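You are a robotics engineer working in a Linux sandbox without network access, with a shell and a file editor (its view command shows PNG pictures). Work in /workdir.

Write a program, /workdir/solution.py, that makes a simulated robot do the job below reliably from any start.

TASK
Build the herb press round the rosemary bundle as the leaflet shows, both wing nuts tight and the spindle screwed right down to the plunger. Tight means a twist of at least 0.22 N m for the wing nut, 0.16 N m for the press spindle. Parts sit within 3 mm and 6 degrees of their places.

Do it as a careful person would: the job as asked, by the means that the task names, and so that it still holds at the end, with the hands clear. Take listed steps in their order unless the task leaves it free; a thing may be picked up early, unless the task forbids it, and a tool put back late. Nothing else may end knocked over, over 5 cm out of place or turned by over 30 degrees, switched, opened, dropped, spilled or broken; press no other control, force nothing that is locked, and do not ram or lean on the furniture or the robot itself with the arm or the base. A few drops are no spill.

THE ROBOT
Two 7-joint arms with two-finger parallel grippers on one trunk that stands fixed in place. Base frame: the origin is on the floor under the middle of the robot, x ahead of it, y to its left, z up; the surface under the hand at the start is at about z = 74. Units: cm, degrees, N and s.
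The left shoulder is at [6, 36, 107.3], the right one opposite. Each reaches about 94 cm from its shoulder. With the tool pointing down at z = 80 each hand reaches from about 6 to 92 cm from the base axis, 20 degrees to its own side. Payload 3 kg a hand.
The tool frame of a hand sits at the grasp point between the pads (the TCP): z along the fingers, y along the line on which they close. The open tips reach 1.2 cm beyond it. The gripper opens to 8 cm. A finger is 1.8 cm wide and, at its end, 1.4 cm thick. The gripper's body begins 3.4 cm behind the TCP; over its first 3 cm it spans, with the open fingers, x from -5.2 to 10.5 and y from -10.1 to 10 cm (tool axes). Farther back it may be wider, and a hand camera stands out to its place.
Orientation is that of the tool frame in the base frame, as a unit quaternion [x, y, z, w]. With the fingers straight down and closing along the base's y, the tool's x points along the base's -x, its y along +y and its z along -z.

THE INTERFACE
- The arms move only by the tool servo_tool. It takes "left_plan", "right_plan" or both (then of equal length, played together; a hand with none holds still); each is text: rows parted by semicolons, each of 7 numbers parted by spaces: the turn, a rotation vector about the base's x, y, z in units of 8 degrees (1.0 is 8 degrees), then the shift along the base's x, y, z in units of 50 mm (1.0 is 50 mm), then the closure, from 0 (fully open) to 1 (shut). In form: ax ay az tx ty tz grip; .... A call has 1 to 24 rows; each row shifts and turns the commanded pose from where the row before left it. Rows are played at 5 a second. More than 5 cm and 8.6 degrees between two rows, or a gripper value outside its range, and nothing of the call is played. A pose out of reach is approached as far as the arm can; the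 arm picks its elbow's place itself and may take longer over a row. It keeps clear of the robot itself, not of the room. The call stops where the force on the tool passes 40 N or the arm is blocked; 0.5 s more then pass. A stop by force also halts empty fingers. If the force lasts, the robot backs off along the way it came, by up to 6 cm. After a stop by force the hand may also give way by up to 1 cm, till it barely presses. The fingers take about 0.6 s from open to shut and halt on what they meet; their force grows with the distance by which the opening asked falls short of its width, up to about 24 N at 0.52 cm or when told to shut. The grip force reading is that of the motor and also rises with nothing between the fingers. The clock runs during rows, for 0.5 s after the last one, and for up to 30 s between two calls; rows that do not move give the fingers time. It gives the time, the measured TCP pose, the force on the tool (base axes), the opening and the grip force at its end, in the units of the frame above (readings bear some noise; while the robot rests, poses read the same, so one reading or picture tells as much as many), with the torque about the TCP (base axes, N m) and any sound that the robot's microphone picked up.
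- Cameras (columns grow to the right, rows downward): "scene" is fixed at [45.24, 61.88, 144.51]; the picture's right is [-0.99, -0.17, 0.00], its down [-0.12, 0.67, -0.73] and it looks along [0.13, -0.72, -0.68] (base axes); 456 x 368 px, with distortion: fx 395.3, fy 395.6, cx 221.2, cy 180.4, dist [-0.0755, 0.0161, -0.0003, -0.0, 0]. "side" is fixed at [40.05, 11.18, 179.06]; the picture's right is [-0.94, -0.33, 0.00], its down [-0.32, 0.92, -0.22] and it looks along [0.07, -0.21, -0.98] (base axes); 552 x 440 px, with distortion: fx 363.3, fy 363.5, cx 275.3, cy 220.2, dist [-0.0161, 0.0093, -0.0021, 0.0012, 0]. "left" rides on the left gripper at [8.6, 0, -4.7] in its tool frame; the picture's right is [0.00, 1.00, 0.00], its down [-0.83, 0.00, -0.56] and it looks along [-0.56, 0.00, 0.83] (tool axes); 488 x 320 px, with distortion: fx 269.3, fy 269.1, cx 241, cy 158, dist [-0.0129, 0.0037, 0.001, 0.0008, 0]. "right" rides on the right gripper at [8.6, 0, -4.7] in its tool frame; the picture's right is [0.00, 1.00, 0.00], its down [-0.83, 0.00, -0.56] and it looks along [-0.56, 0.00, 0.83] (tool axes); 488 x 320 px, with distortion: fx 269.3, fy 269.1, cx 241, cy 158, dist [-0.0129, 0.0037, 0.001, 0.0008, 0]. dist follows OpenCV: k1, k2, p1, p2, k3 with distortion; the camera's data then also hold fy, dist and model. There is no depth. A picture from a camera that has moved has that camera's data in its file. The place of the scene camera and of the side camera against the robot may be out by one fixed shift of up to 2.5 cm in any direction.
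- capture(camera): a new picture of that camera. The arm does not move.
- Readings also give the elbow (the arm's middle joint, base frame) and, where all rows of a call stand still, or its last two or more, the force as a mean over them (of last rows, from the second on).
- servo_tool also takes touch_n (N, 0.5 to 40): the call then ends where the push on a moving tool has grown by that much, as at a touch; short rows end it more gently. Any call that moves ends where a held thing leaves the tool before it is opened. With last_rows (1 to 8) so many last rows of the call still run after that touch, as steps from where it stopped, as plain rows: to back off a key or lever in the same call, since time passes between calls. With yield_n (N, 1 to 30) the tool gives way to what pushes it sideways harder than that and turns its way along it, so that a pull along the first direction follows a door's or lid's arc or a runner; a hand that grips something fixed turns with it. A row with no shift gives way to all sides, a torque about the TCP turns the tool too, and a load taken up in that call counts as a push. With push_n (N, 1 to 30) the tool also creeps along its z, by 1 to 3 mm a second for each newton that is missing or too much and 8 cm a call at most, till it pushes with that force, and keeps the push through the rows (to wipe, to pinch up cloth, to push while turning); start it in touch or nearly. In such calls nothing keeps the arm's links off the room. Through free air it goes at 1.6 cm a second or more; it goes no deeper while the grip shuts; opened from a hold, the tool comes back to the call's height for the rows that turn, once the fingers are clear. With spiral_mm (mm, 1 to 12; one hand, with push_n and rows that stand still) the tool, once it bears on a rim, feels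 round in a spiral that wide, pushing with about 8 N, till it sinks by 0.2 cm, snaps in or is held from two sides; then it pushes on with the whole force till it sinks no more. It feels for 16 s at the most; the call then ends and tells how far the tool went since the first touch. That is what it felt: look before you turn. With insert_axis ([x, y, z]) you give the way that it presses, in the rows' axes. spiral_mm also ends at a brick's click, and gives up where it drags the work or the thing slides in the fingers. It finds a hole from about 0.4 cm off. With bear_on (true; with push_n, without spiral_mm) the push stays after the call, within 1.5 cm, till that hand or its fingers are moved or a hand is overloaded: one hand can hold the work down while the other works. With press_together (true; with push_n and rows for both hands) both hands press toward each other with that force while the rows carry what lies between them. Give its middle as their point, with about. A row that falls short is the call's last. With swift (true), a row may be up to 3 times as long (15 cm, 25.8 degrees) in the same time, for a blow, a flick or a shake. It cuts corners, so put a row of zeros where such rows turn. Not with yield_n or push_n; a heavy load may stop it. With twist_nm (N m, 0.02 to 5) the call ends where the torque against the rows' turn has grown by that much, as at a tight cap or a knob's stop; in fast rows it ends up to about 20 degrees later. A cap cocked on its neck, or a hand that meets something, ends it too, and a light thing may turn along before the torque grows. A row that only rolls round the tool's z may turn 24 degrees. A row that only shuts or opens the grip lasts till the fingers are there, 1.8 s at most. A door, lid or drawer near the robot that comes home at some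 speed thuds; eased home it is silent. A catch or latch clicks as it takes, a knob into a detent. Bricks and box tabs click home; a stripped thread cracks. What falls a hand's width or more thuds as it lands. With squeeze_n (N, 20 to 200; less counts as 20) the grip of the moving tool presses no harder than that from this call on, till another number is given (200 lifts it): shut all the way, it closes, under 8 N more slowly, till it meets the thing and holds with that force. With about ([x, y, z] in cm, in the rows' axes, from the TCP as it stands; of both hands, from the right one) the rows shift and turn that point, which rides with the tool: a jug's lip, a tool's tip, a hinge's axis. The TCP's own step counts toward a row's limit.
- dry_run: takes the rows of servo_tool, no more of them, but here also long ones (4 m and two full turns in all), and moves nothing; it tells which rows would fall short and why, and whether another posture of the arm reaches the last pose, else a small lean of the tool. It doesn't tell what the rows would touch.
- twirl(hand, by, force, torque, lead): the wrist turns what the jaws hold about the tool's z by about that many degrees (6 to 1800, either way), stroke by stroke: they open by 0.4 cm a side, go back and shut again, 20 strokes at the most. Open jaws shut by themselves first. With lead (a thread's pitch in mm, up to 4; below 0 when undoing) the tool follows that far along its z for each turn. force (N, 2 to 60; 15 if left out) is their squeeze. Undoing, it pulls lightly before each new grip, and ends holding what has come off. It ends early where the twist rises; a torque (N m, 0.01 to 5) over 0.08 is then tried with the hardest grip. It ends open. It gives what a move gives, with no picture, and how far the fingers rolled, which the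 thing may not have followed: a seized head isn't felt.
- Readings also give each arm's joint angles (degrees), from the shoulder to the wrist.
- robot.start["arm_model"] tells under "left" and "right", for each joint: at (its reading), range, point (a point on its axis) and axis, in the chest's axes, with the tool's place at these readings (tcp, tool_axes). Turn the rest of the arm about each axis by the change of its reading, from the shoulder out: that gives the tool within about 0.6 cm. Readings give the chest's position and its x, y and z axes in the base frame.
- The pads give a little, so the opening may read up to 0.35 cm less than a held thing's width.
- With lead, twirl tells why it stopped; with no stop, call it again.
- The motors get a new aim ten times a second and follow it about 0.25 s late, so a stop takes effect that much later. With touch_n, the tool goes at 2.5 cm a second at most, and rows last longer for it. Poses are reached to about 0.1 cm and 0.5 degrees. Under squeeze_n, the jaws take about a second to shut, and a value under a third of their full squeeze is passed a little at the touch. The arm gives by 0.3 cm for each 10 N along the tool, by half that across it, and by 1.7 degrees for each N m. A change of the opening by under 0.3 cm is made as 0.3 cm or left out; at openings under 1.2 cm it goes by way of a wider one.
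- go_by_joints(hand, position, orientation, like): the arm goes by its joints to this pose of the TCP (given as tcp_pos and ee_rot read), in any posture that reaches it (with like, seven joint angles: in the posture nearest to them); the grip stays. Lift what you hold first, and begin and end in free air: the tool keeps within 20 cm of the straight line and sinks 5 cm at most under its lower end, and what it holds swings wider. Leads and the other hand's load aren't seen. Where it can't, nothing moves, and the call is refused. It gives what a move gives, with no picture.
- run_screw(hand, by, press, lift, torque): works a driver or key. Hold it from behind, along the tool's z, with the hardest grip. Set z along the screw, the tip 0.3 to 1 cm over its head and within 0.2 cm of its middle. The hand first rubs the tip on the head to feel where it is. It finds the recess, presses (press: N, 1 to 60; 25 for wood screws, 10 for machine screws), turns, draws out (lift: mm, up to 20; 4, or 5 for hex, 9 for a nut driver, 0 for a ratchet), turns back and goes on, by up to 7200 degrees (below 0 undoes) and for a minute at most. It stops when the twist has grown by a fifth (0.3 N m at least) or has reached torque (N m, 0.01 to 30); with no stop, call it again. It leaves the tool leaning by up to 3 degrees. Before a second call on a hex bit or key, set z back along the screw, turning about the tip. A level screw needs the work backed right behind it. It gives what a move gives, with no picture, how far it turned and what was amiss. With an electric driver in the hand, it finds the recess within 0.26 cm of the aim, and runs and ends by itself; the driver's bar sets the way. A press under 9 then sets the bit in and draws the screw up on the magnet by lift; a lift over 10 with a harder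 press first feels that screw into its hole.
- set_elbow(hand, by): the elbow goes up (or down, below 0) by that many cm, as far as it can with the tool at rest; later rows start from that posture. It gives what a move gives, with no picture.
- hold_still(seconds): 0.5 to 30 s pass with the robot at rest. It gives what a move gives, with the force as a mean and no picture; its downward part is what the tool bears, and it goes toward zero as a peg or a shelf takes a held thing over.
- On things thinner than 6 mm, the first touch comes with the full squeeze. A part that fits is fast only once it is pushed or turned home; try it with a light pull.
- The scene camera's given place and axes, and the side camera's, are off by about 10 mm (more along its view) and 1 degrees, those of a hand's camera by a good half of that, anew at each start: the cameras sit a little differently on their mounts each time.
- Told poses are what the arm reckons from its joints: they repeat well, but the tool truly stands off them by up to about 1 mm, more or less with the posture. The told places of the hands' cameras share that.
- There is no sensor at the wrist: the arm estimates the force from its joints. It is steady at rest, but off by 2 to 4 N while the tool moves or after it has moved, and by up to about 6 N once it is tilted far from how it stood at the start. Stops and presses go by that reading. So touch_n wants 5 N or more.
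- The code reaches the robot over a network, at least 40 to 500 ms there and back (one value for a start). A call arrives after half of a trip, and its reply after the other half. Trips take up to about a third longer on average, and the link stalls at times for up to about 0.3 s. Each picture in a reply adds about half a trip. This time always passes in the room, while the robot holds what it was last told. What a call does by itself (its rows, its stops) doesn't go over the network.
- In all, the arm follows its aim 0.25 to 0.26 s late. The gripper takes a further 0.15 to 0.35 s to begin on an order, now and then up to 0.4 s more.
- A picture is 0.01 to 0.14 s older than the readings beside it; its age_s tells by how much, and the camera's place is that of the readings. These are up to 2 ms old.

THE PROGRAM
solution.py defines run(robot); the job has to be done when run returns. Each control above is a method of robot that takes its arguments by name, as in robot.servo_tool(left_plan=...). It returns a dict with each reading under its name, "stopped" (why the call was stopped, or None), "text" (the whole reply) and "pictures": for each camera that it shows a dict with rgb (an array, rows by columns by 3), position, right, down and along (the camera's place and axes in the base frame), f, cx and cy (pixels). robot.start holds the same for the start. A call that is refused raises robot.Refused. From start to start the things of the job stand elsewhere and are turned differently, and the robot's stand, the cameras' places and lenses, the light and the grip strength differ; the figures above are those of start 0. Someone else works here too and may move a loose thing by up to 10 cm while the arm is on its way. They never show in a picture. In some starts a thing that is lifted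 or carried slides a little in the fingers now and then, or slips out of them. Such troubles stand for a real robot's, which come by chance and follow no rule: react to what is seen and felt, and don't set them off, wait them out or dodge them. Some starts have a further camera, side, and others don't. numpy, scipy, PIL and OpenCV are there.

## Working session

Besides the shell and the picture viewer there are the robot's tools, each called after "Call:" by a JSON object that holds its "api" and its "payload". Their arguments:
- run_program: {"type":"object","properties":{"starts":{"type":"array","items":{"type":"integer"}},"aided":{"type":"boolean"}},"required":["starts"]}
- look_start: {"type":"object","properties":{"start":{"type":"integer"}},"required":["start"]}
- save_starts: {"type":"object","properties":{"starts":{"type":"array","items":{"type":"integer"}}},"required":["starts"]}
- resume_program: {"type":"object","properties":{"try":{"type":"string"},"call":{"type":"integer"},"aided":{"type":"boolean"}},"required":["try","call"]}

Start 0 reads:
time_s: 0.0
left_tcp_pos: [40.94, 3.12, 109.29]
left_ee_rot: [0.0, 1.0, 0.0, 0.001]
left_ft_force: [0.0, 0.0, 0.0]
left_moment: [0.0, 0.0, 0.0]
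left_gripper_width: 8.0
left_finger_force: 0.1
left_joint angles: [-26.0, -29.1, 61.7, 128.0, 27.2, 69.1, 21.9]
left_elbow: [-1.6, 24.17, 136.79]
right_tcp_pos: [50.78, -40.41, 98.68]
right_ee_rot: [-0.001, 1.0, 0.001, -0.001]
right_ft_force: [0.0, 0.0, 0.0]
right_moment: [0.0, 0.0, 0.0]
right_gripper_width: 8.0
right_finger_force: 0.0
right_joint angles: [-6.5, -9.9, 0.9, 143.4, 0.3, 46.6, -5.9]
right_elbow: [8.72, -36.21, 139.81]
chest position: [0.0, 0.0, 107.3]
chest axes: [[1.0, 0.0004, 0.0], [-0.0004, 1.0, 0.0], [0.0, 0.0, 1.0]]
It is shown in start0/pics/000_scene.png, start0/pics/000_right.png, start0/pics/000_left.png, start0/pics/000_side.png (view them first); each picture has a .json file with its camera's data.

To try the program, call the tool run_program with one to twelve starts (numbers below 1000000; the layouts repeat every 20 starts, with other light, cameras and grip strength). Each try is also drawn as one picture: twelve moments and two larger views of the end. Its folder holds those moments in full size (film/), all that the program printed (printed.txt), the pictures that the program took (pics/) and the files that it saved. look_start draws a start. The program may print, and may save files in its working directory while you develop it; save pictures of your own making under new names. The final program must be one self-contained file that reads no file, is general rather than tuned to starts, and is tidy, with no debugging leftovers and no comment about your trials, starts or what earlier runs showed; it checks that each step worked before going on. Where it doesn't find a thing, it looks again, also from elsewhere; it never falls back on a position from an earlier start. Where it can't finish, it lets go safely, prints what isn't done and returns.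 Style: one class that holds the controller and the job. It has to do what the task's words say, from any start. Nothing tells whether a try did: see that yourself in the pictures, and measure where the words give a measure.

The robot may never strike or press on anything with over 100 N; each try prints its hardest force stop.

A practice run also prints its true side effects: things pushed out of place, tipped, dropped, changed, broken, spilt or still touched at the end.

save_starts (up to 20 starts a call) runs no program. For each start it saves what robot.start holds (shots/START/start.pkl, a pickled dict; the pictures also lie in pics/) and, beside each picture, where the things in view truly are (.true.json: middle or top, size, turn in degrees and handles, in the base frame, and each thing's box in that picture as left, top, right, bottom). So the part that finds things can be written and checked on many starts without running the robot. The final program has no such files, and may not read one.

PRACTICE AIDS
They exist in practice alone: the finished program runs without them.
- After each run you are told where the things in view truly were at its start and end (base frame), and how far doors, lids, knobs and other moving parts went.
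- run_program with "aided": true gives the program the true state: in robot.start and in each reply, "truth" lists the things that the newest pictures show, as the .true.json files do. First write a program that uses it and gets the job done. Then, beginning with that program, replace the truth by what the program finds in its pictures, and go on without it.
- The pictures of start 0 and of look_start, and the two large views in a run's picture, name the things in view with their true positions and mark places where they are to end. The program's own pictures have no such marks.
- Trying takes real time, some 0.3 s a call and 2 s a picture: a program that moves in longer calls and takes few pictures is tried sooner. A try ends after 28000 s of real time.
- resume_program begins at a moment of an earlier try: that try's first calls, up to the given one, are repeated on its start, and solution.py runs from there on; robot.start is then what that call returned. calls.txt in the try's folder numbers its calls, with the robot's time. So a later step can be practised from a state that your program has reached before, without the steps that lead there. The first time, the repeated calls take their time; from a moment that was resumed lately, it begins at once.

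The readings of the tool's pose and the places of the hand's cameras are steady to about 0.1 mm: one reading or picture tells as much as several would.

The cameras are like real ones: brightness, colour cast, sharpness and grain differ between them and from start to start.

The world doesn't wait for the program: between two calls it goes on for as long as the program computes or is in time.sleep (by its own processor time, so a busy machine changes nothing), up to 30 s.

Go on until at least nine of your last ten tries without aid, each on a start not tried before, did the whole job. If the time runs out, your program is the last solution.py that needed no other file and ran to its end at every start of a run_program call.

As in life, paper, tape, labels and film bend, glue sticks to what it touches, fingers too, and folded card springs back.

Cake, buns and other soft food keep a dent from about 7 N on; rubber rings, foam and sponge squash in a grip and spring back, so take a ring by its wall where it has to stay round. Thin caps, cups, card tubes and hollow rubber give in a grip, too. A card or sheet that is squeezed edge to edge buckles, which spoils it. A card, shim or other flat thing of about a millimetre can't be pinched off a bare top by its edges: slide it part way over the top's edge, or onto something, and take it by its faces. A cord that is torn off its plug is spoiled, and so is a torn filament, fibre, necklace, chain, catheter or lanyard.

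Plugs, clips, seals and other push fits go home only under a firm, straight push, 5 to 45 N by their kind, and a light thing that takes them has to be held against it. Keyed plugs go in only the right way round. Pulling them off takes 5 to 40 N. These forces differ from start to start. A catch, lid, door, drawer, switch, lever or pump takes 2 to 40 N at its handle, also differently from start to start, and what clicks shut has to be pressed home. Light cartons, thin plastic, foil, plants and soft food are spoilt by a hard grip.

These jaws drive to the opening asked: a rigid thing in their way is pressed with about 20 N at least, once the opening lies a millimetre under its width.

```bash
cd /workdir; ls -laR . | head -50; cat start0/pics/*.json; nproc; free -g; python3 -c "import numpy, scipy, cv2, PIL; print(numpy.__version__, scipy.__version__, cv2.__version__, PIL.__version__)"; python3 --version
```

```text
.:
total 16
drwxr-xr-x  4 agent agent 4096 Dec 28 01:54 .
drwxr-xr-x 22 root  root  4096 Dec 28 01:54 ..
drwxr-xr-x  2 agent agent 4096 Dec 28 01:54 pics
drwxr-xr-x  3 agent agent 4096 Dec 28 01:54 start0

./pics:
total 8
drwxr-xr-x 2 agent agent 4096 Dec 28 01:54 .
drwxr-xr-x 4 agent agent 4096 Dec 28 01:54 ..

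./start0:
total 12
drwxr-xr-x 3 agent agent 4096 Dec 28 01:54 .
drwxr-xr-x 4 agent agent 4096 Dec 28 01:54 ..
drwxr-xr-x 2 agent agent 4096 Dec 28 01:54 pics

./start0/pics:
total 1088
drwxr-xr-x 2 agent agent   4096 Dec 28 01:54 .
drwxr-xr-x 3 agent agent   4096 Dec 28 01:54 ..
-rw-r--r-- 1 agent agent    269 Jan  1  1970 000_left.json
-rw-r--r-- 1 agent agent 262191 Jan  1  1970 000_left.png
-rw-r--r-- 1 agent agent    270 Jan  1  1970 000_right.json
-rw-r--r-- 1 agent agent 226084 Jan  1  1970 000_right.png
-rw-r--r-- 1 agent agent    272 Jan  1  1970 000_scene.json
-rw-r--r-- 1 agent agent 250607 Jan  1  1970 000_scene.png
-rw-r--r-- 1 agent agent    274 Jan  1  1970 000_side.json
-rw-r--r-- 1 agent agent 339944 Jan  1  1970 000_side.png
{"position": [32.45, 3.15, 113.93], "right": [0.0002, 1.0, 0.0007], "down": [0.8261, -0.0006, 0.5636], "along": [0.5636, 0.0004, -0.8261], "f": 269.3, "cx": 241.0, "cy": 158.0, "fy": 269.1, "dist": [-0.0129, 0.0037, 0.001, 0.0008, 0], "model": "radial", "age_s": 0.097}{"position": [42.22, -40.56, 103.49], "right": [-0.001, 1.0, 0.0014], "down": [0.8275, 0.0001, 0.5615], "along": [0.5615, 0.0017, -0.8275], "f": 269.3, "cx": 241.0, "cy": 158.0, "fy": 269.1, "dist": [-0.0129, 0.0037, 0.001, 0.0008, 0], "model": "radial", "age_s": 0.083}{"position": [45.24, 61.88, 144.51], "right": [-0.9852, -0.1713, 0.0], "down": [-0.1163, 0.669, -0.7341], "along": [0.1258, -0.7233, -0.679], "f": 395.3, "cx": 221.2, "cy": 180.4, "fy": 395.6, "dist": [-0.0755, 0.0161, -0.0003, -0.0, 0], "model": "radial", "age_s": 0.091}{"position": [40.05, 11.18, 179.06], "right": [-0.9443, -0.329, 0.0], "down": [-0.3209, 0.921, -0.2211], "along": [0.0727, -0.2088, -0.9753], "f": 363.3, "cx": 275.3, "cy": 220.2, "fy": 363.5, "dist": [-0.0161, 0.0093, -0.0021, 0.0012, 0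], "model": "radial", "age_s": 0.097}2
               total        used        free      shared  buff/cache   available
Mem:               3           0           3           0           0           3
Swap:              0           0           0
2.3.5 1.16.1 4.12.0 12.3.0
Python 3.13.15
```

View /workdir/start0/pics/000_scene.png

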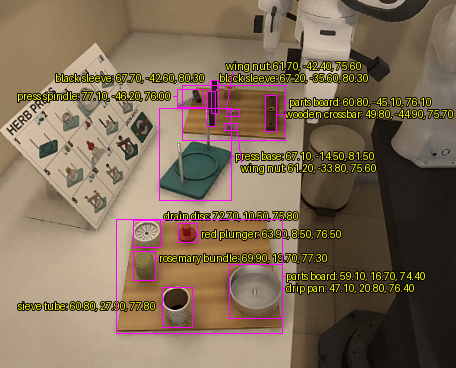

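View /workdir/start0/pics/000_right.png

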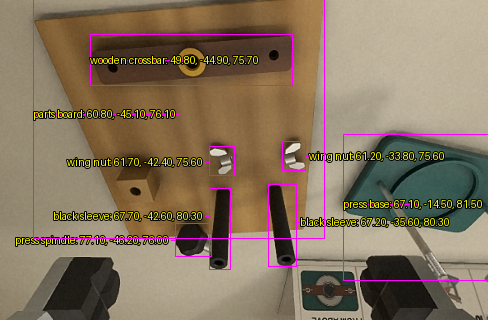

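View /workdir/start0/pics/000_left.png

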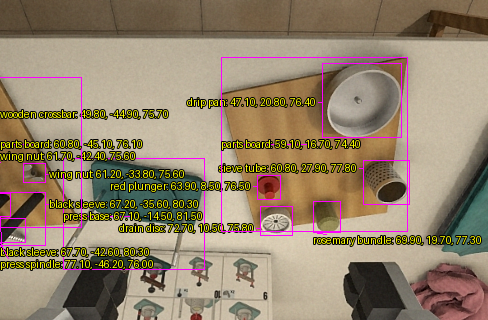

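View /workdir/start0/pics/000_side.png

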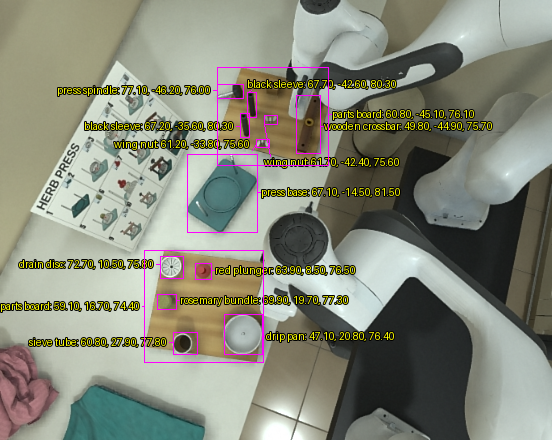

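Call:
{"api": "save_starts", "payload": {"starts": [0,1,2,3,4,5,6,7,8,9,10,11,12,13,14,15,16,17,18,19]}}

```text
shots/0: start.pkl, pics/000_scene.true.json, pics/000_right.true.json, pics/000_left.true.json, pics/000_side.true.json
shots/1: start.pkl, pics/000_scene.true.json, pics/000_right.true.json, pics/000_left.true.json, pics/000_side.true.json
shots/2: start.pkl, pics/000_scene.true.json, pics/000_right.true.json, pics/000_left.true.json, pics/000_side.true.json
shots/3: start.pkl, pics/000_scene.true.json, pics/000_right.true.json, pics/000_left.true.json, pics/000_side.true.json
shots/4: start.pkl, pics/000_scene.true.json, pics/000_right.true.json, pics/000_left.true.json, pics/000_side.true.json
shots/5: start.pkl, pics/000_scene.true.json, pics/000_right.true.json, pics/000_left.true.json, pics/000_side.true.json
shots/6: start.pkl, pics/000_scene.true.json, pics/000_right.true.json, pics/000_left.true.json, pics/000_side.true.json
shots/7: start.pkl, pics/000_scene.true.json, pics/000_right.true.json, pics/000_left.true.json, pics/000_side.true.json
shots/8: start.pkl, pics/000_scene.true.json, pics/000_right.true.json, pics/000_left.true.json, pics/000_side.true.json
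shots/9: start.pkl, pics/000_scene.true.json, pics/000_right.true.json, pics/000_left.true.json, pics/000_side.true.json
shots/10: start.pkl, pics/000_scene.true.json, pics/000_right.true.json, pics/000_left.true.json, pics/000_side.true.json
shots/11: start.pkl, pics/000_scene.true.json, pics/000_right.true.json, pics/000_left.true.json, pics/000_side.true.json
shots/12: start.pkl, pics/000_scene.true.json, pics/000_right.true.json, pics/000_left.true.json, pics/000_side.true.json
shots/13: start.pkl, pics/000_scene.true.json, pics/000_right.true.json, pics/000_left.true.json, pics/000_side.true.json
shots/14: start.pkl, pics/000_scene.true.json, pics/000_right.true.json, pics/000_left.true.json, pics/000_side.true.json
shots/15: start.pkl, pics/000_scene.true.json, pics/000_right.true.json, pics/000_left.true.json, pics/000_side.true.json
shots/16: start.pkl, pics/000_scene.true.json, pics/000_right.true.json, pics/000_left.true.json, pics/000_side.true.json
shots/17: start.pkl, pics/000_scene.true.json, pics/000_right.true.json, pics/000_left.true.json, pics/000_side.true.json
shots/18: start.pkl, pics/000_scene.true.json, pics/000_right.true.json, pics/000_left.true.json, pics/000_side.true.json
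shots/19: start.pkl, pics/000_scene.true.json, pics/000_right.true.json, pics/000_left.true.json, pics/000_side.true.json
```

```bash
cd /workdir; ls -R shots/0; cat shots/0/pics/000_side.true.json; echo; python3 -c "
import pickle
d=pickle.load(open('shots/0/start.pkl','rb'))
for k,v in d.items():
    if k=='pictures':
        for c,p in v.items(): print(c,{kk:(vv if kk!='rgb' else vv.shape) for kk,vv in p.items()})
    else: print(k,repr(v))
"
```

```text
shots/0:
pics
start.pkl

shots/0/pics:
000_left.json
000_left.png
000_left.true.json
000_right.json
000_right.png
000_right.true.json
000_scene.json
000_scene.png
000_scene.true.json
000_side.json
000_side.png
000_side.true.json
{"time_s": 0.0, "things": [{"name": "press base", "centre": [67.1, -14.5, 81.5], "size": [20.0, 12.8, 15.0], "yaw": 77.0, "tilt": 0, "foot_top_z": [74.0, 89.0], "box": [187, 154, 257, 232]}, {"name": "drip pan", "centre": [47.1, 20.8, 76.4], "size": [10.2, 10.2, 3.2], "yaw": -82.0, "tilt": 0, "foot_top_z": [74.8, 78.0], "box": [224, 314, 262, 354]}, {"name": "drain disc", "centre": [72.7, 10.5, 75.8], "size": [6.0, 6.0, 2.1], "yaw": 24.0, "tilt": 0, "foot_top_z": [74.8, 76.9], "box": [160, 256, 183, 278]}, {"name": "sieve tube", "centre": [60.8, 27.9, 77.8], "size": [5.0, 5.0, 6.0], "yaw": 63.0, "tilt": 0, "foot_top_z": [74.8, 80.8], "box": [173, 332, 197, 354]}, {"name": "rosemary bundle", "centre": [69.9, 19.7, 77.3], "size": [4.1, 4.1, 5.0], "yaw": 152.0, "tilt": 0, "foot_top_z": [74.8, 79.8], "box": [157, 294, 176, 309]}, {"name": "red plunger", "centre": [63.9, 8.5, 76.5], "size": [4.3, 4.3, 3.4], "yaw": -78.0, "tilt": 0, "foot_top_z": [74.8, 78.2], "box": [195, 263, 211, 279]}, {"name": "wooden crossbar", "centre": [49.8, -44.9, 75.7], "size": [19.0, 3.2, 1.8], "yaw": -86.0, "tilt": 0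, "foot_top_z": [74.8, 76.6], "box": [296, 95, 320, 153]}, {"name": "black sleeve", "centre": [67.2, -35.6, 80.3], "size": [1.9, 1.9, 11.0], "yaw": -86.0, "tilt": 0, "foot_top_z": [74.8, 85.8], "box": [240, 113, 249, 137]}, {"name": "black sleeve", "centre": [67.7, -42.6, 80.3], "size": [1.9, 1.9, 11.0], "yaw": -86.0, "tilt": 0, "foot_top_z": [74.8, 85.8], "box": [247, 92, 256, 117]}, {"name": "wing nut", "centre": [61.2, -33.8, 75.6], "size": [4.0, 1.7, 2.2], "yaw": -163.0, "tilt": 90, "foot_top_z": [74.8, 76.5], "box": [256, 139, 269, 147]}, {"name": "wing nut", "centre": [61.7, -42.4, 75.6], "size": [4.0, 1.7, 2.2], "yaw": 18.0, "tilt": 90, "foot_top_z": [74.8, 76.5], "box": [264, 115, 277, 124]}, {"name": "press spindle", "centre": [77.1, -46.2, 76.0], "size": [4.6, 4.6, 8.2], "yaw": 22.0, "tilt": 68, "foot_top_z": [72.3, 79.7], "box": [217, 84, 243, 98]}, {"name": "parts board", "centre": [60.8, -45.1, 76.1], "size": [27.0, 31.0, 4.3], "yaw": -86.0, "tilt": 0, "foot_top_z": [74.0, 78.3], "box": [217, 67, 328, 165]}, {"name": "parts board", "centre": [59.1, 16.7, 74.4], "size": [27.0, 31.0, 0.8], "yaw": -78.0, "tilt": 0, "foot_top_z": [74.0, 74.8], "box": [144, 250, 263, 362]}]}
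stopped None
text 'time_s: 0.0\nleft_tcp_pos: [40.94, 3.12, 109.29]\nleft_ee_rot: [0.0, 1.0, 0.0, 0.001]\nleft_ft_force: [0.0, 0.0, 0.0]\nleft_moment: [0.0, 0.0, 0.0]\nleft_gripper_width: 8.0\nleft_finger_force: 0.1\nleft_joint angles: [-26.0, -29.1, 61.7, 128.0, 27.2, 69.1, 21.9]\nleft_elbow: [-1.6, 24.17, 136.79]\nright_tcp_pos: [50.78, -40.41, 98.68]\nright_ee_rot: [-0.001, 1.0, 0.001, -0.001]\nright_ft_force: [0.0, 0.0, 0.0]\nright_moment: [0.0, 0.0, 0.0]\nright_gripper_width: 8.0\nright_finger_force: 0.0\nright_joint angles: [-6.5, -9.9, 0.9, 143.4, 0.3, 46.6, -5.9]\nright_elbow: [8.72, -36.21, 139.81]\nchest position: [0.0, 0.0, 107.3]\nchest axes: [[1.0, 0.0004, 0.0], [-0.0004, 1.0, 0.0], [0.0, 0.0, 1.0]]'
time_s 0.0
left_tcp_pos [40.94, 3.12, 109.29]
left_ee_rot [0.0, 1.0, 0.0, 0.001]
left_ft_force [0.0, 0.0, 0.0]
left_moment [0.0, 0.0, 0.0]
left_gripper_width 8.0
left_finger_force 0.1
left_joint angles [-26.0, -29.1, 61.7, 128.0, 27.2, 69.1, 21.9]
left_elbow [-1.6, 24.17, 136.79]
right_tcp_pos [50.78, -40.41, 98.68]
right_ee_rot [-0.001, 1.0, 0.001, -0.001]
right_ft_force [0.0, 0.0, 0.0]
right_moment [0.0, 0.0, 0.0]
right_gripper_width 8.0
right_finger_force 0.0
right_joint angles [-6.5, -9.9, 0.9, 143.4, 0.3, 46.6, -5.9]
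right_elbow [8.72, -36.21, 139.81]
chest position [0.0, 0.0, 107.3]
chest axes [[1.0, 0.0004, 0.0], [-0.0004, 1.0, 0.0], [0.0, 0.0, 1.0]]
scene {'position': array([ 45.24,  61.88, 144.51]), 'right': array([-0.9852, -0.1713,  0.    ]), 'down': array([-0.1163,  0.669 , -0.7341]), 'along': array([ 0.1258, -0.7233, -0.679 ]), 'f': 395.3, 'cx': 221.2, 'cy': 180.4, 'fy': 395.6, 'dist': array([-0.0755,  0.0161, -0.0003, -0.    ,  0.    ]), 'model': 'radial', 'age_s': 0.091, 'rgb': (368, 456, 3)}
right {'position': array([ 42.22, -40.56, 103.49]), 'right': array([-0.001 ,  1.    ,  0.0014]), 'down': array([8.275e-01, 1.000e-04, 5.615e-01]), 'along': array([ 0.5615,  0.0017, -0.8275]), 'f': 269.3, 'cx': 241.0, 'cy': 158.0, 'fy': 269.1, 'dist': array([-0.0129,  0.0037,  0.001 ,  0.0008,  0.    ]), 'model': 'radial', 'age_s': 0.083, 'rgb': (320, 488, 3)}
left {'position': array([ 32.45,   3.15, 113.93]), 'right': array([2.e-04, 1.e+00, 7.e-04]), 'down': array([ 8.261e-01, -6.000e-04,  5.636e-01]), 'along': array([ 5.636e-01,  4.000e-04, -8.261e-01]), 'f': 269.3, 'cx': 241.0, 'cy': 158.0, 'fy': 269.1, 'dist': array([-0.0129,  0.0037,  0.001 ,  0.0008,  0.    ]), 'model': 'radial', 'age_s': 0.097, 'rgb': (320, 488, 3)}
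side {'position': array([ 40.05,  11.18, 179.06]), 'right': array([-0.9443, -0.329 ,  0.    ]), 'down': array([-0.3209,  0.921 , -0.2211]), 'along': array([ 0.0727, -0.2088, -0.9753]), 'f': 363.3, 'cx': 275.3, 'cy': 220.2, 'fy': 363.5, 'dist': array([-0.0161,  0.0093, -0.0021,  0.0012,  0.    ]), 'model': 'radial', 'age_s': 0.097, 'rgb': (440, 552, 3)}
arm_model {'left': {'at': [-26.02, -29.11, 61.67, 128.04, 27.22, 69.05, 21.91], 'range': [[-164.0, 164.0], [-99.0, 99.0], [-164.0, 164.0], [6.0, 174.0], [-164.0, 164.0], [-33.0, 179.0], [-209.0, 119.0]], 'point': [[6.0, 36.0, 0.0], [6.0, 36.0, 0.0], [-7.82, 29.26, 27.61], [-1.56, 24.23, 29.51], [32.75, 6.37, 22.67], [32.75, 6.37, 22.67], [40.93, 3.09, 11.98]], 'axis': [[0.0, 0.0, -1.0], [-0.4386, 0.8987, 0.0], [0.4372, 0.2134, -0.8737], [0.483, 0.7638, 0.4283], [-0.8669, 0.3483, 0.3565], [0.3731, 0.9278, 0.001], [-0.0013, -0.0005, 1.0]], 'slides': [False, False, False, False, False, False, False], 'tcp': [40.94, 3.1, 1.98], 'tool_axes': [[-1.0, 0.0, -0.0013], [0.0, 1.0, 0.0005], [0.0013, 0.0005, -1.0]]}, 'right': {'at': [-6.53, -9.93, 0.87, 143.44, 0.28, 46.56, -5.92], 'range': [[-164.0, 164.0], [-99.0, 99.0], [-164.0, 164.0], [6.0, 174.0], [-164.0, 164.0], [-33.0, 179.0], [-209.0, 119.0]], 'point': [[6.0, -36.0, 0.0], [6.0, -36.0, 0.0], [0.58, -35.38, 31.13], [8.67, -36.18, 32.55], [42.03, -39.55, 12.1], [42.03, -39.55, 12.1], [50.77, -40.43, 1.39]], 'axis': [[0.0, 0.0, 1.0], [0.1137, 0.9935, 0.0], [-0.1714, 0.0196, 0.985], [0.0988, 0.9951, -0.0026], [0.7215, -0.0734, -0.6885], [0.1022, 0.9948, 0.001], [-0.001, 0.0011, -1.0]], 'slides': [False, False, False, False, False, False, False], 'tcp': [50.76, -40.42, -8.61], 'tool_axes': [[-1.0, -0.0011, 0.001], [-0.0011, 1.0, 0.0011], [-0.001, 0.0011, -1.0]]}}
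```

```bash
cd /workdir; cat > dump.py <<'E'
import json,glob,pickle,os
for s in range(20):
    d=pickle.load(open(f'shots/{s}/start.pkl','rb'))
    th={}
    for f in sorted(glob.glob(f'shots/{s}/pics/*.true.json')):
        for t in json.load(open(f))['things']:
            th[(t['name'],tuple(t['centre']))]=t
    print('==',s,list(d['pictures']),d['left_tcp_pos'],d['right_tcp_pos'],d['chest position'],d['chest axes'][0], d['pictures']['scene']['position'], d['pictures']['scene']['rgb'].shape, d['pictures']['left']['rgb'].shape, d['pictures']['left']['f'])
    print('   '+'; '.join(f"{t['name'].split()[-1]} {t['centre'][0]:.0f},{t['centre'][1]:.0f},{t['centre'][2]:.1f} y{t['yaw']:.0f}"+(f" t{t['tilt']}" if t['tilt'] else '') for k,t in sorted(th.items())))
E
python3 dump.py
```

```text
== 0 ['scene', 'right', 'left', 'side'] [40.94, 3.12, 109.29] [50.78, -40.41, 98.68] [0.0, 0.0, 107.3] [1.0, 0.0004, 0.0] [ 45.24  61.88 144.51] (368, 456, 3) (320, 488, 3) 269.3
   sleeve 67,-36,80.3 y-86; sleeve 68,-43,80.3 y-86; disc 73,10,75.8 y24; pan 47,21,76.4 y-82; board 59,17,74.4 y-78; board 61,-45,76.1 y-86; base 67,-14,81.5 y77; spindle 77,-46,76.0 y22 t68; plunger 64,8,76.5 y-78; bundle 70,20,77.3 y152; tube 61,28,77.8 y63; nut 61,-34,75.6 y-163 t90; nut 62,-42,75.6 y18 t90; crossbar 50,-45,75.7 y-86
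== 1 ['scene', 'right', 'left', 'side'] [53.34, 17.43, 104.32] [58.45, -29.14, 101.44] [-0.01, 0.0, 107.29] [1.0, 0.0, 0.0] [-31.98 151.82 209.13] (368, 456, 3) (320, 488, 3) 269.3
   sleeve 67,-34,80.3 y-91; sleeve 68,-27,80.3 y-91; disc 48,32,75.8 y139; pan 48,18,76.3 y-180 t8; board 59,32,74.4 y-94; board 60,-36,76.1 y-91; base 59,-4,81.5 y26; spindle 71,-41,76.4 y0 t75; plunger 60,19,76.5 y42; bundle 71,24,77.3 y-93; tube 70,34,77.8 y16; nut 59,-25,75.6 y-85 t90; nut 61,-37,75.6 y-37 t90; crossbar 52,-37,75.7 y-96
== 2 ['scene', 'right', 'left', 'side'] [59.53, 27.0, 106.27] [47.16, -22.13, 101.39] [-0.0, 0.03, 107.3] [1.0, 0.0, 0.0] [ -9.14  97.05 163.36] (368, 456, 3) (320, 488, 3) 269.3
   sleeve 62,-29,80.3 y-99; sleeve 63,-22,80.3 y-99; disc 61,45,75.8 y11; pan 42,32,76.4 y89; board 52,36,74.4 y-90; board 55,-30,76.1 y-99; base 59,7,81.5 y-162; spindle 72,-31,75.9 y174 t82; plunger 61,27,76.5 y116; bundle 61,36,77.3 y-134; tube 52,36,77.8 y-72; nut 54,-18,75.6 y-127 t90; nut 56,-30,75.6 y-130 t90; crossbar 45,-24,75.7 y104
== 3 ['scene', 'right', 'left', 'side'] [60.56, 23.92, 102.0] [59.07, -28.13, 99.27] [-0.01, 0.02, 107.3] [1.0, 0.0004, 0.0] [ 74.62  75.93 140.99] (368, 456, 3) (320, 488, 3) 269.3
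   sleeve 81,-25,80.3 y-92; sleeve 81,-18,80.3 y-92; disc 86,33,75.8 y88; pan 60,23,76.4 y114; board 74,-26,76.1 y-92; board 75,32,74.4 y-96; base 77,3,81.5 y-10; spindle 85,-29,76.4 y89 t75; plunger 76,19,76.5 y97; bundle 76,29,77.3 y-55; tube 75,42,77.8 y31; nut 70,-13,75.6 y-171 t90; nut 73,-23,75.6 y-155 t90; crossbar 69,-39,75.7 y-58
== 4 ['scene', 'right', 'left', 'side'] [56.09, 10.06, 101.56] [61.13, -33.36, 108.61] [-0.0, -0.01, 107.3] [1.0, 0.0004, 0.0] [ 63.29  96.41 226.93] (368, 456, 3) (320, 488, 3) 269.3
   sleeve 73,-40,80.3 y-94; sleeve 74,-33,80.3 y-94; disc 57,36,75.8 y94; pan 51,20,76.4 y-177; board 63,25,74.4 y-89; board 66,-41,76.1 y-94; base 62,-6,81.5 y150; spindle 73,-53,76.2 y-155 t73; plunger 66,12,76.5 y166; bundle 78,18,77.3 y33; tube 75,29,77.8 y31; nut 62,-30,75.6 y64 t90; nut 67,-43,75.6 y-151 t90; crossbar 50,-40,75.6 y75 t12
== 5 ['scene', 'right', 'left', 'side'] [63.47, 10.28, 105.27] [46.28, -48.67, 99.24] [-0.01, -0.01, 107.28] [1.0, 0.0004, 0.0] [ 75.26 -77.61 155.75] (368, 456, 3) (320, 488, 3) 269.3
   sleeve 67,-33,80.3 y-87; sleeve 68,-40,80.3 y-87; disc 55,24,75.8 y-148; pan 48,12,76.4 y35; leaflet 92,-5,87.3 y-95; board 59,15,74.4 y-102; board 61,-42,76.1 y-87; base 58,-14,81.5 y140; spindle 66,-56,76.0 y-27 t68; plunger 62,4,76.5 y59; bundle 62,14,77.3 y-102; tube 64,21,77.8 y-66; nut 55,-40,75.6 y-101 t90; nut 58,-42,75.9 y-87; crossbar 48,-46,75.7 y88
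== 6 ['scene', 'right', 'left', 'side'] [40.62, 5.9, 106.0] [50.77, -34.85, 102.09] [-0.01, 0.02, 107.29] [1.0, 0.0, 0.0] [ 82.93 114.19 210.86] (368, 456, 3) (320, 488, 3) 269.3
   sleeve 76,-22,80.3 y-80; sleeve 77,-29,80.3 y-80; disc 53,40,75.7 y-138 t14; pan 57,23,76.4 y96; board 70,-32,76.1 y-80; base 72,-2,81.5 y108; spindle 70,-41,76.4 y114 t75; plunger 79,19,76.5 y-163; bundle 79,30,77.3 y176; tube 54,13,77.5 y-79 t13; nut 62,-22,75.6 y-58 t90; nut 68,-32,75.9 y-80; crossbar 59,-38,75.7 y115
== 7 ['scene', 'right', 'left', 'side'] [64.95, 17.5, 103.69] [49.65, -22.42, 101.12] [-0.01, 0.02, 107.31] [1.0, 0.0004, 0.0] [ 50.3  -64.82 151.68] (368, 456, 3) (320, 488, 3) 269.3
   sleeve 77,-16,80.3 y-84; sleeve 78,-23,80.3 y-84; disc 77,36,75.8 y119; pan 58,28,76.4 y33; board 71,-26,76.1 y-84; board 71,28,74.4 y-91; base 70,2,81.5 y-156; spindle 77,-37,76.4 y126 t75; plunger 74,18,76.5 y-91; bundle 74,24,77.3 y87; tube 84,24,77.8 y109; nut 66,-13,75.6 y-63 t83; nut 69,-19,75.6 y124 t90; crossbar 59,-31,75.7 y98
== 8 ['scene', 'right', 'left', 'side'] [56.28, 16.13, 105.9] [55.69, -30.34, 107.8] [-0.01, 0.01, 107.29] [1.0, 0.0, 0.0] [  3.9  -74.12 138.91] (368, 456, 3) (320, 488, 3) 269.3
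   sleeve 71,-30,80.3 y-84; sleeve 72,-37,80.3 y-84; disc 75,30,75.8 y-2; pan 61,20,76.4 y158; board 65,22,74.4 y-100; board 65,-40,76.1 y-84; base 63,-7,81.5 y143; spindle 71,-50,76.4 y127 t75; plunger 65,9,76.5 y-8; bundle 72,18,77.3 y15; tube 54,36,77.8 y94; nut 52,-32,75.6 y-86 t90; nut 61,-46,75.6 y7 t90; crossbar 80,-42,75.7 y-69
== 9 ['scene', 'right', 'left', 'side'] [57.44, 27.28, 107.39] [62.88, -23.15, 104.24] [0.01, -0.01, 107.29] [1.0, 0.0004, 0.0] [ 20.61  65.33 145.88] (368, 456, 3) (320, 488, 3) 269.3
   sleeve 68,-31,80.3 y-92; sleeve 69,-24,80.3 y-92; disc 72,32,75.8 y-24; pan 62,16,76.4 y-178; leaflet 93,-6,87.3 y-76; board 61,28,74.4 y-88; board 61,-32,76.1 y-92; base 55,-4,81.5 y-156; spindle 69,-40,76.4 y-89 t75; plunger 72,23,76.5 y-168; bundle 64,27,77.3 y-88; tube 67,43,77.5 y-143 t16; nut 57,-20,75.6 y17 t90; nut 62,-37,75.6 y-136 t90; crossbar 51,-28,75.7 y-97
== 10 ['scene', 'right', 'left', 'side'] [53.36, 17.27, 105.16] [49.79, -30.76, 100.65] [-0.0, -0.01, 107.29] [1.0, 0.0004, 0.0] [ 95.47  50.49 149.93] (368, 456, 3) (320, 488, 3) 269.3
   sleeve 84,-30,80.3 y-89; sleeve 84,-37,80.3 y-89; disc 83,24,75.8 y-108; pan 60,4,76.4 y-9; board 73,14,74.4 y-93; board 77,-39,76.1 y-89; base 81,-12,81.5 y-16; spindle 85,-43,76.4 y143 t75; plunger 84,4,76.5 y149; bundle 78,10,77.3 y92; tube 72,26,77.8 y-169; nut 78,-36,75.6 y174 t90; nut 79,-31,75.6 y-142 t90; crossbar 66,-38,75.7 y-89
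== 11 ['scene', 'right', 'left', 'side'] [59.85, 29.35, 98.45] [53.67, -23.48, 107.25] [0.02, -0.01, 107.3] [1.0, 0.0, 0.0] [ 32.82 -73.2  141.15] (368, 456, 3) (320, 488, 3) 269.3
   sleeve 66,-21,80.3 y-87; sleeve 66,-28,80.3 y-87; disc 60,27,75.8 y-75; pan 45,27,76.4 y-115; board 58,33,74.4 y-92; board 59,-30,76.1 y-87; base 64,3,81.5 y-89; spindle 70,-35,76.4 y118 t75; plunger 73,18,76.2 y137 t19; bundle 69,29,77.3 y-15; tube 66,45,77.8 y89; nut 54,-24,75.6 y167 t90; nut 59,-31,75.6 y148 t90; crossbar 47,-37,75.7 y130
== 12 ['scene', 'right', 'left', 'side'] [60.03, 4.14, 99.84] [45.2, -43.57, 105.04] [-0.01, -0.01, 107.29] [1.0, 0.0004, 0.0] [ 22.31  55.06 140.89] (368, 456, 3) (320, 488, 3) 269.3
   sleeve 78,-42,80.3 y-95; sleeve 78,-35,80.3 y-95; disc 73,30,75.8 y137; pan 55,11,76.4 y95; board 70,18,74.4 y-84; board 71,-44,76.1 y-95; base 71,-12,81.5 y165; spindle 75,-58,75.9 y-90 t69; plunger 84,14,76.5 y76; bundle 77,19,77.3 y71; tube 66,6,77.8 y-154; nut 68,-48,75.6 y135 t90; nut 72,-37,75.6 y16 t90; crossbar 60,-42,75.7 y-95
== 13 ['scene', 'right', 'left', 'side'] [51.03, 37.93, 106.14] [51.94, -12.86, 103.37] [-0.0, 0.02, 107.3] [1.0, 0.0, 0.0] [  5.59  66.22 140.38] (368, 456, 3) (320, 488, 3) 269.3
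   sleeve 65,-9,80.3 y-85; sleeve 66,-16,80.3 y-85; disc 52,46,75.8 y-170; pan 51,35,76.4 y-88; board 58,41,74.4 y-88; board 59,-18,76.1 y-85; base 55,10,81.5 y-129; spindle 70,-22,76.4 y119 t75; plunger 68,31,76.5 y-47; bundle 69,42,77.3 y-138; tube 63,50,77.8 y-157; nut 59,-9,75.6 y-26 t90; nut 60,-20,75.6 y21 t90; crossbar 51,-20,75.7 y83
== 14 ['scene', 'right', 'left', 'side'] [52.93, 11.19, 100.52] [61.79, -31.49, 98.63] [-0.01, -0.0, 107.29] [1.0, 0.0004, 0.0] [ 82.18  60.24 156.72] (368, 456, 3) (320, 488, 3) 269.3
   sleeve 72,-24,80.3 y-86; sleeve 73,-30,80.3 y-86; disc 58,41,75.7 y-149 t14; pan 52,27,76.4 y69; board 66,-33,76.1 y-86; board 66,27,74.4 y-90; base 63,-4,81.5 y-74; spindle 74,-43,76.4 y138 t75; plunger 75,14,76.5 y-16; bundle 75,32,77.3 y-19; tube 67,42,77.5 y7 t14; nut 62,-30,75.6 y-16 t90; nut 66,-25,75.6 y48 t90; crossbar 60,-42,75.7 y-56
== 15 ['scene', 'right', 'left', 'side'] [56.19, 20.69, 98.4] [56.22, -22.55, 106.94] [-0.0, 0.01, 107.3] [1.0, 0.0004, 0.0] [ 92.81 -61.15 146.03] (368, 456, 3) (320, 488, 3) 269.3
   sleeve 83,-20,80.3 y-97; sleeve 84,-14,80.3 y-97; disc 77,45,75.8 y176; pan 61,43,76.4 y44; board 76,-22,76.1 y-97; board 76,38,74.4 y-93; base 70,7,81.5 y-127; spindle 76,-34,76.2 y-81 t73; plunger 87,25,76.5 y-139; bundle 86,36,77.3 y174; tube 84,44,77.8 y-7; nut 67,-19,75.6 y83 t90; nut 72,-14,75.6 y-180 t90; crossbar 59,-25,75.5 y79 t16
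== 16 ['scene', 'right', 'left', 'side'] [49.26, 29.07, 106.71] [60.19, -17.8, 108.87] [-0.0, -0.01, 107.31] [1.0, 0.0004, 0.0] [ 30.61 -68.81 140.41] (368, 456, 3) (320, 488, 3) 269.3
   sleeve 72,-25,80.3 y-97; sleeve 73,-18,80.3 y-97; disc 56,43,75.8 y166; pan 59,20,76.4 y-2; board 64,33,74.4 y-94; board 64,-26,76.1 y-97; base 69,2,81.5 y-27; spindle 69,-37,76.4 y144 t75; plunger 75,18,76.2 y-12 t18; bundle 71,27,77.3 y-53; tube 73,44,77.8 y30; nut 60,-32,75.6 y118 t90; nut 64,-18,75.6 y70 t90; crossbar 50,-16,75.5 y-97 t28
== 17 ['scene', 'right', 'left', 'side'] [56.96, 25.05, 104.72] [51.57, -19.81, 101.23] [-0.0, 0.01, 107.29] [1.0, 0.0, 0.0] [  3.6   63.72 137.63] (368, 456, 3) (320, 488, 3) 269.3
   sleeve 74,-21,80.3 y-91; sleeve 74,-14,80.3 y-91; disc 74,50,75.8 y-110; pan 59,30,76.4 y-84; leaflet 96,18,87.3 y-85; board 66,40,74.4 y-84; board 67,-23,76.1 y-91; base 60,11,81.5 y-11; spindle 62,-32,76.4 y92 t75; plunger 79,36,76.5 y-127; bundle 71,39,77.3 y-39; tube 57,43,77.8 y116; nut 61,-24,75.6 y-68 t90; nut 62,-19,75.6 y-143 t90; crossbar 56,-21,75.7 y-91
== 18 ['scene', 'right', 'left', 'side'] [48.14, 6.15, 103.16] [51.39, -33.87, 107.02] [-0.02, 0.0, 107.3] [1.0, 0.0004, 0.0] [ 53.32  47.77 162.45] (368, 456, 3) (320, 488, 3) 269.3
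   sleeve 72,-32,80.3 y-87; sleeve 73,-39,80.3 y-87; disc 54,32,75.8 y-114; pan 76,10,76.4 y85; board 63,20,74.4 y-91; board 66,-42,76.1 y-87; base 69,-14,81.5 y38; spindle 66,-50,76.5 y-94 t78; plunger 66,10,76.5 y-91; bundle 64,17,77.3 y-40; tube 62,27,77.8 y-172; nut 54,-29,75.6 y161 t90; nut 60,-40,75.6 y105 t90; crossbar 50,-48,75.6 y106 t11
== 19 ['scene', 'right', 'left', 'side'] [53.02, 37.79, 108.79] [50.39, -16.29, 107.49] [0.0, -0.01, 107.29] [1.0, 0.0, 0.0] [ 62.66 -66.66 145.09] (368, 456, 3) (320, 488, 3) 269.3
   sleeve 72,-19,80.3 y-90; sleeve 72,-12,80.3 y-90; disc 50,48,75.8 y41; pan 62,26,76.4 y-59; board 65,36,74.4 y-91; board 65,-21,76.1 y-90; base 69,9,81.5 y0; spindle 64,-35,75.9 y-25 t82; plunger 76,31,76.5 y42; bundle 66,41,77.3 y-164; tube 60,51,77.5 y-11 t14; nut 60,-23,75.6 y-2 t90; nut 62,-6,74.8 y-159 t90; crossbar 50,-11,75.7 y-117
```

```bash
cd /workdir; mkdir -p v; cat > mosaic.py <<'E'
import sys, cv2, numpy as np
def mosaic(files, cols, scale=1.0, out='v/m.png', labels=None):
    ims=[cv2.imread(f) if isinstance(f,str) else f for f in files]
    ims=[cv2.resize(i,None,fx=scale,fy=scale,interpolation=cv2.INTER_CUBIC if scale>1 else cv2.INTER_AREA) for i in ims]
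    h=max(i.shape[0] for i in ims); w=max(i.shape[1] for i in ims)
    rows=(len(ims)+cols-1)//cols
    M=np.zeros((rows*h,cols*w,3),np.uint8)
    for k,i in enumerate(ims):
        r,c=divmod(k,cols); M[r*h:r*h+i.shape[0],c*w:c*w+i.shape[1]]=i
        if labels: cv2.putText(M,str(labels[k]),(c*w+4,r*h+14),0,0.5,(0,255,255),1)
    cv2.imwrite(out,M)
if __name__=='__main__':
    mosaic(sys.argv[3:],int(sys.argv[1]),float(sys.argv[2]),labels=[f.split('/')[-1][:-4] for f in sys.argv[3:]])
E
python3 -c "
from mosaic import *
mosaic([f'shots/{s}/pics/000_scene.png' for s in range(12)],4,1,'v/a.png',list(range(12)))
mosaic([f'shots/{s}/pics/000_right.png' for s in range(12)],4,1,'v/b.png',list(range(12)))
"
```

```text
(no output)
```

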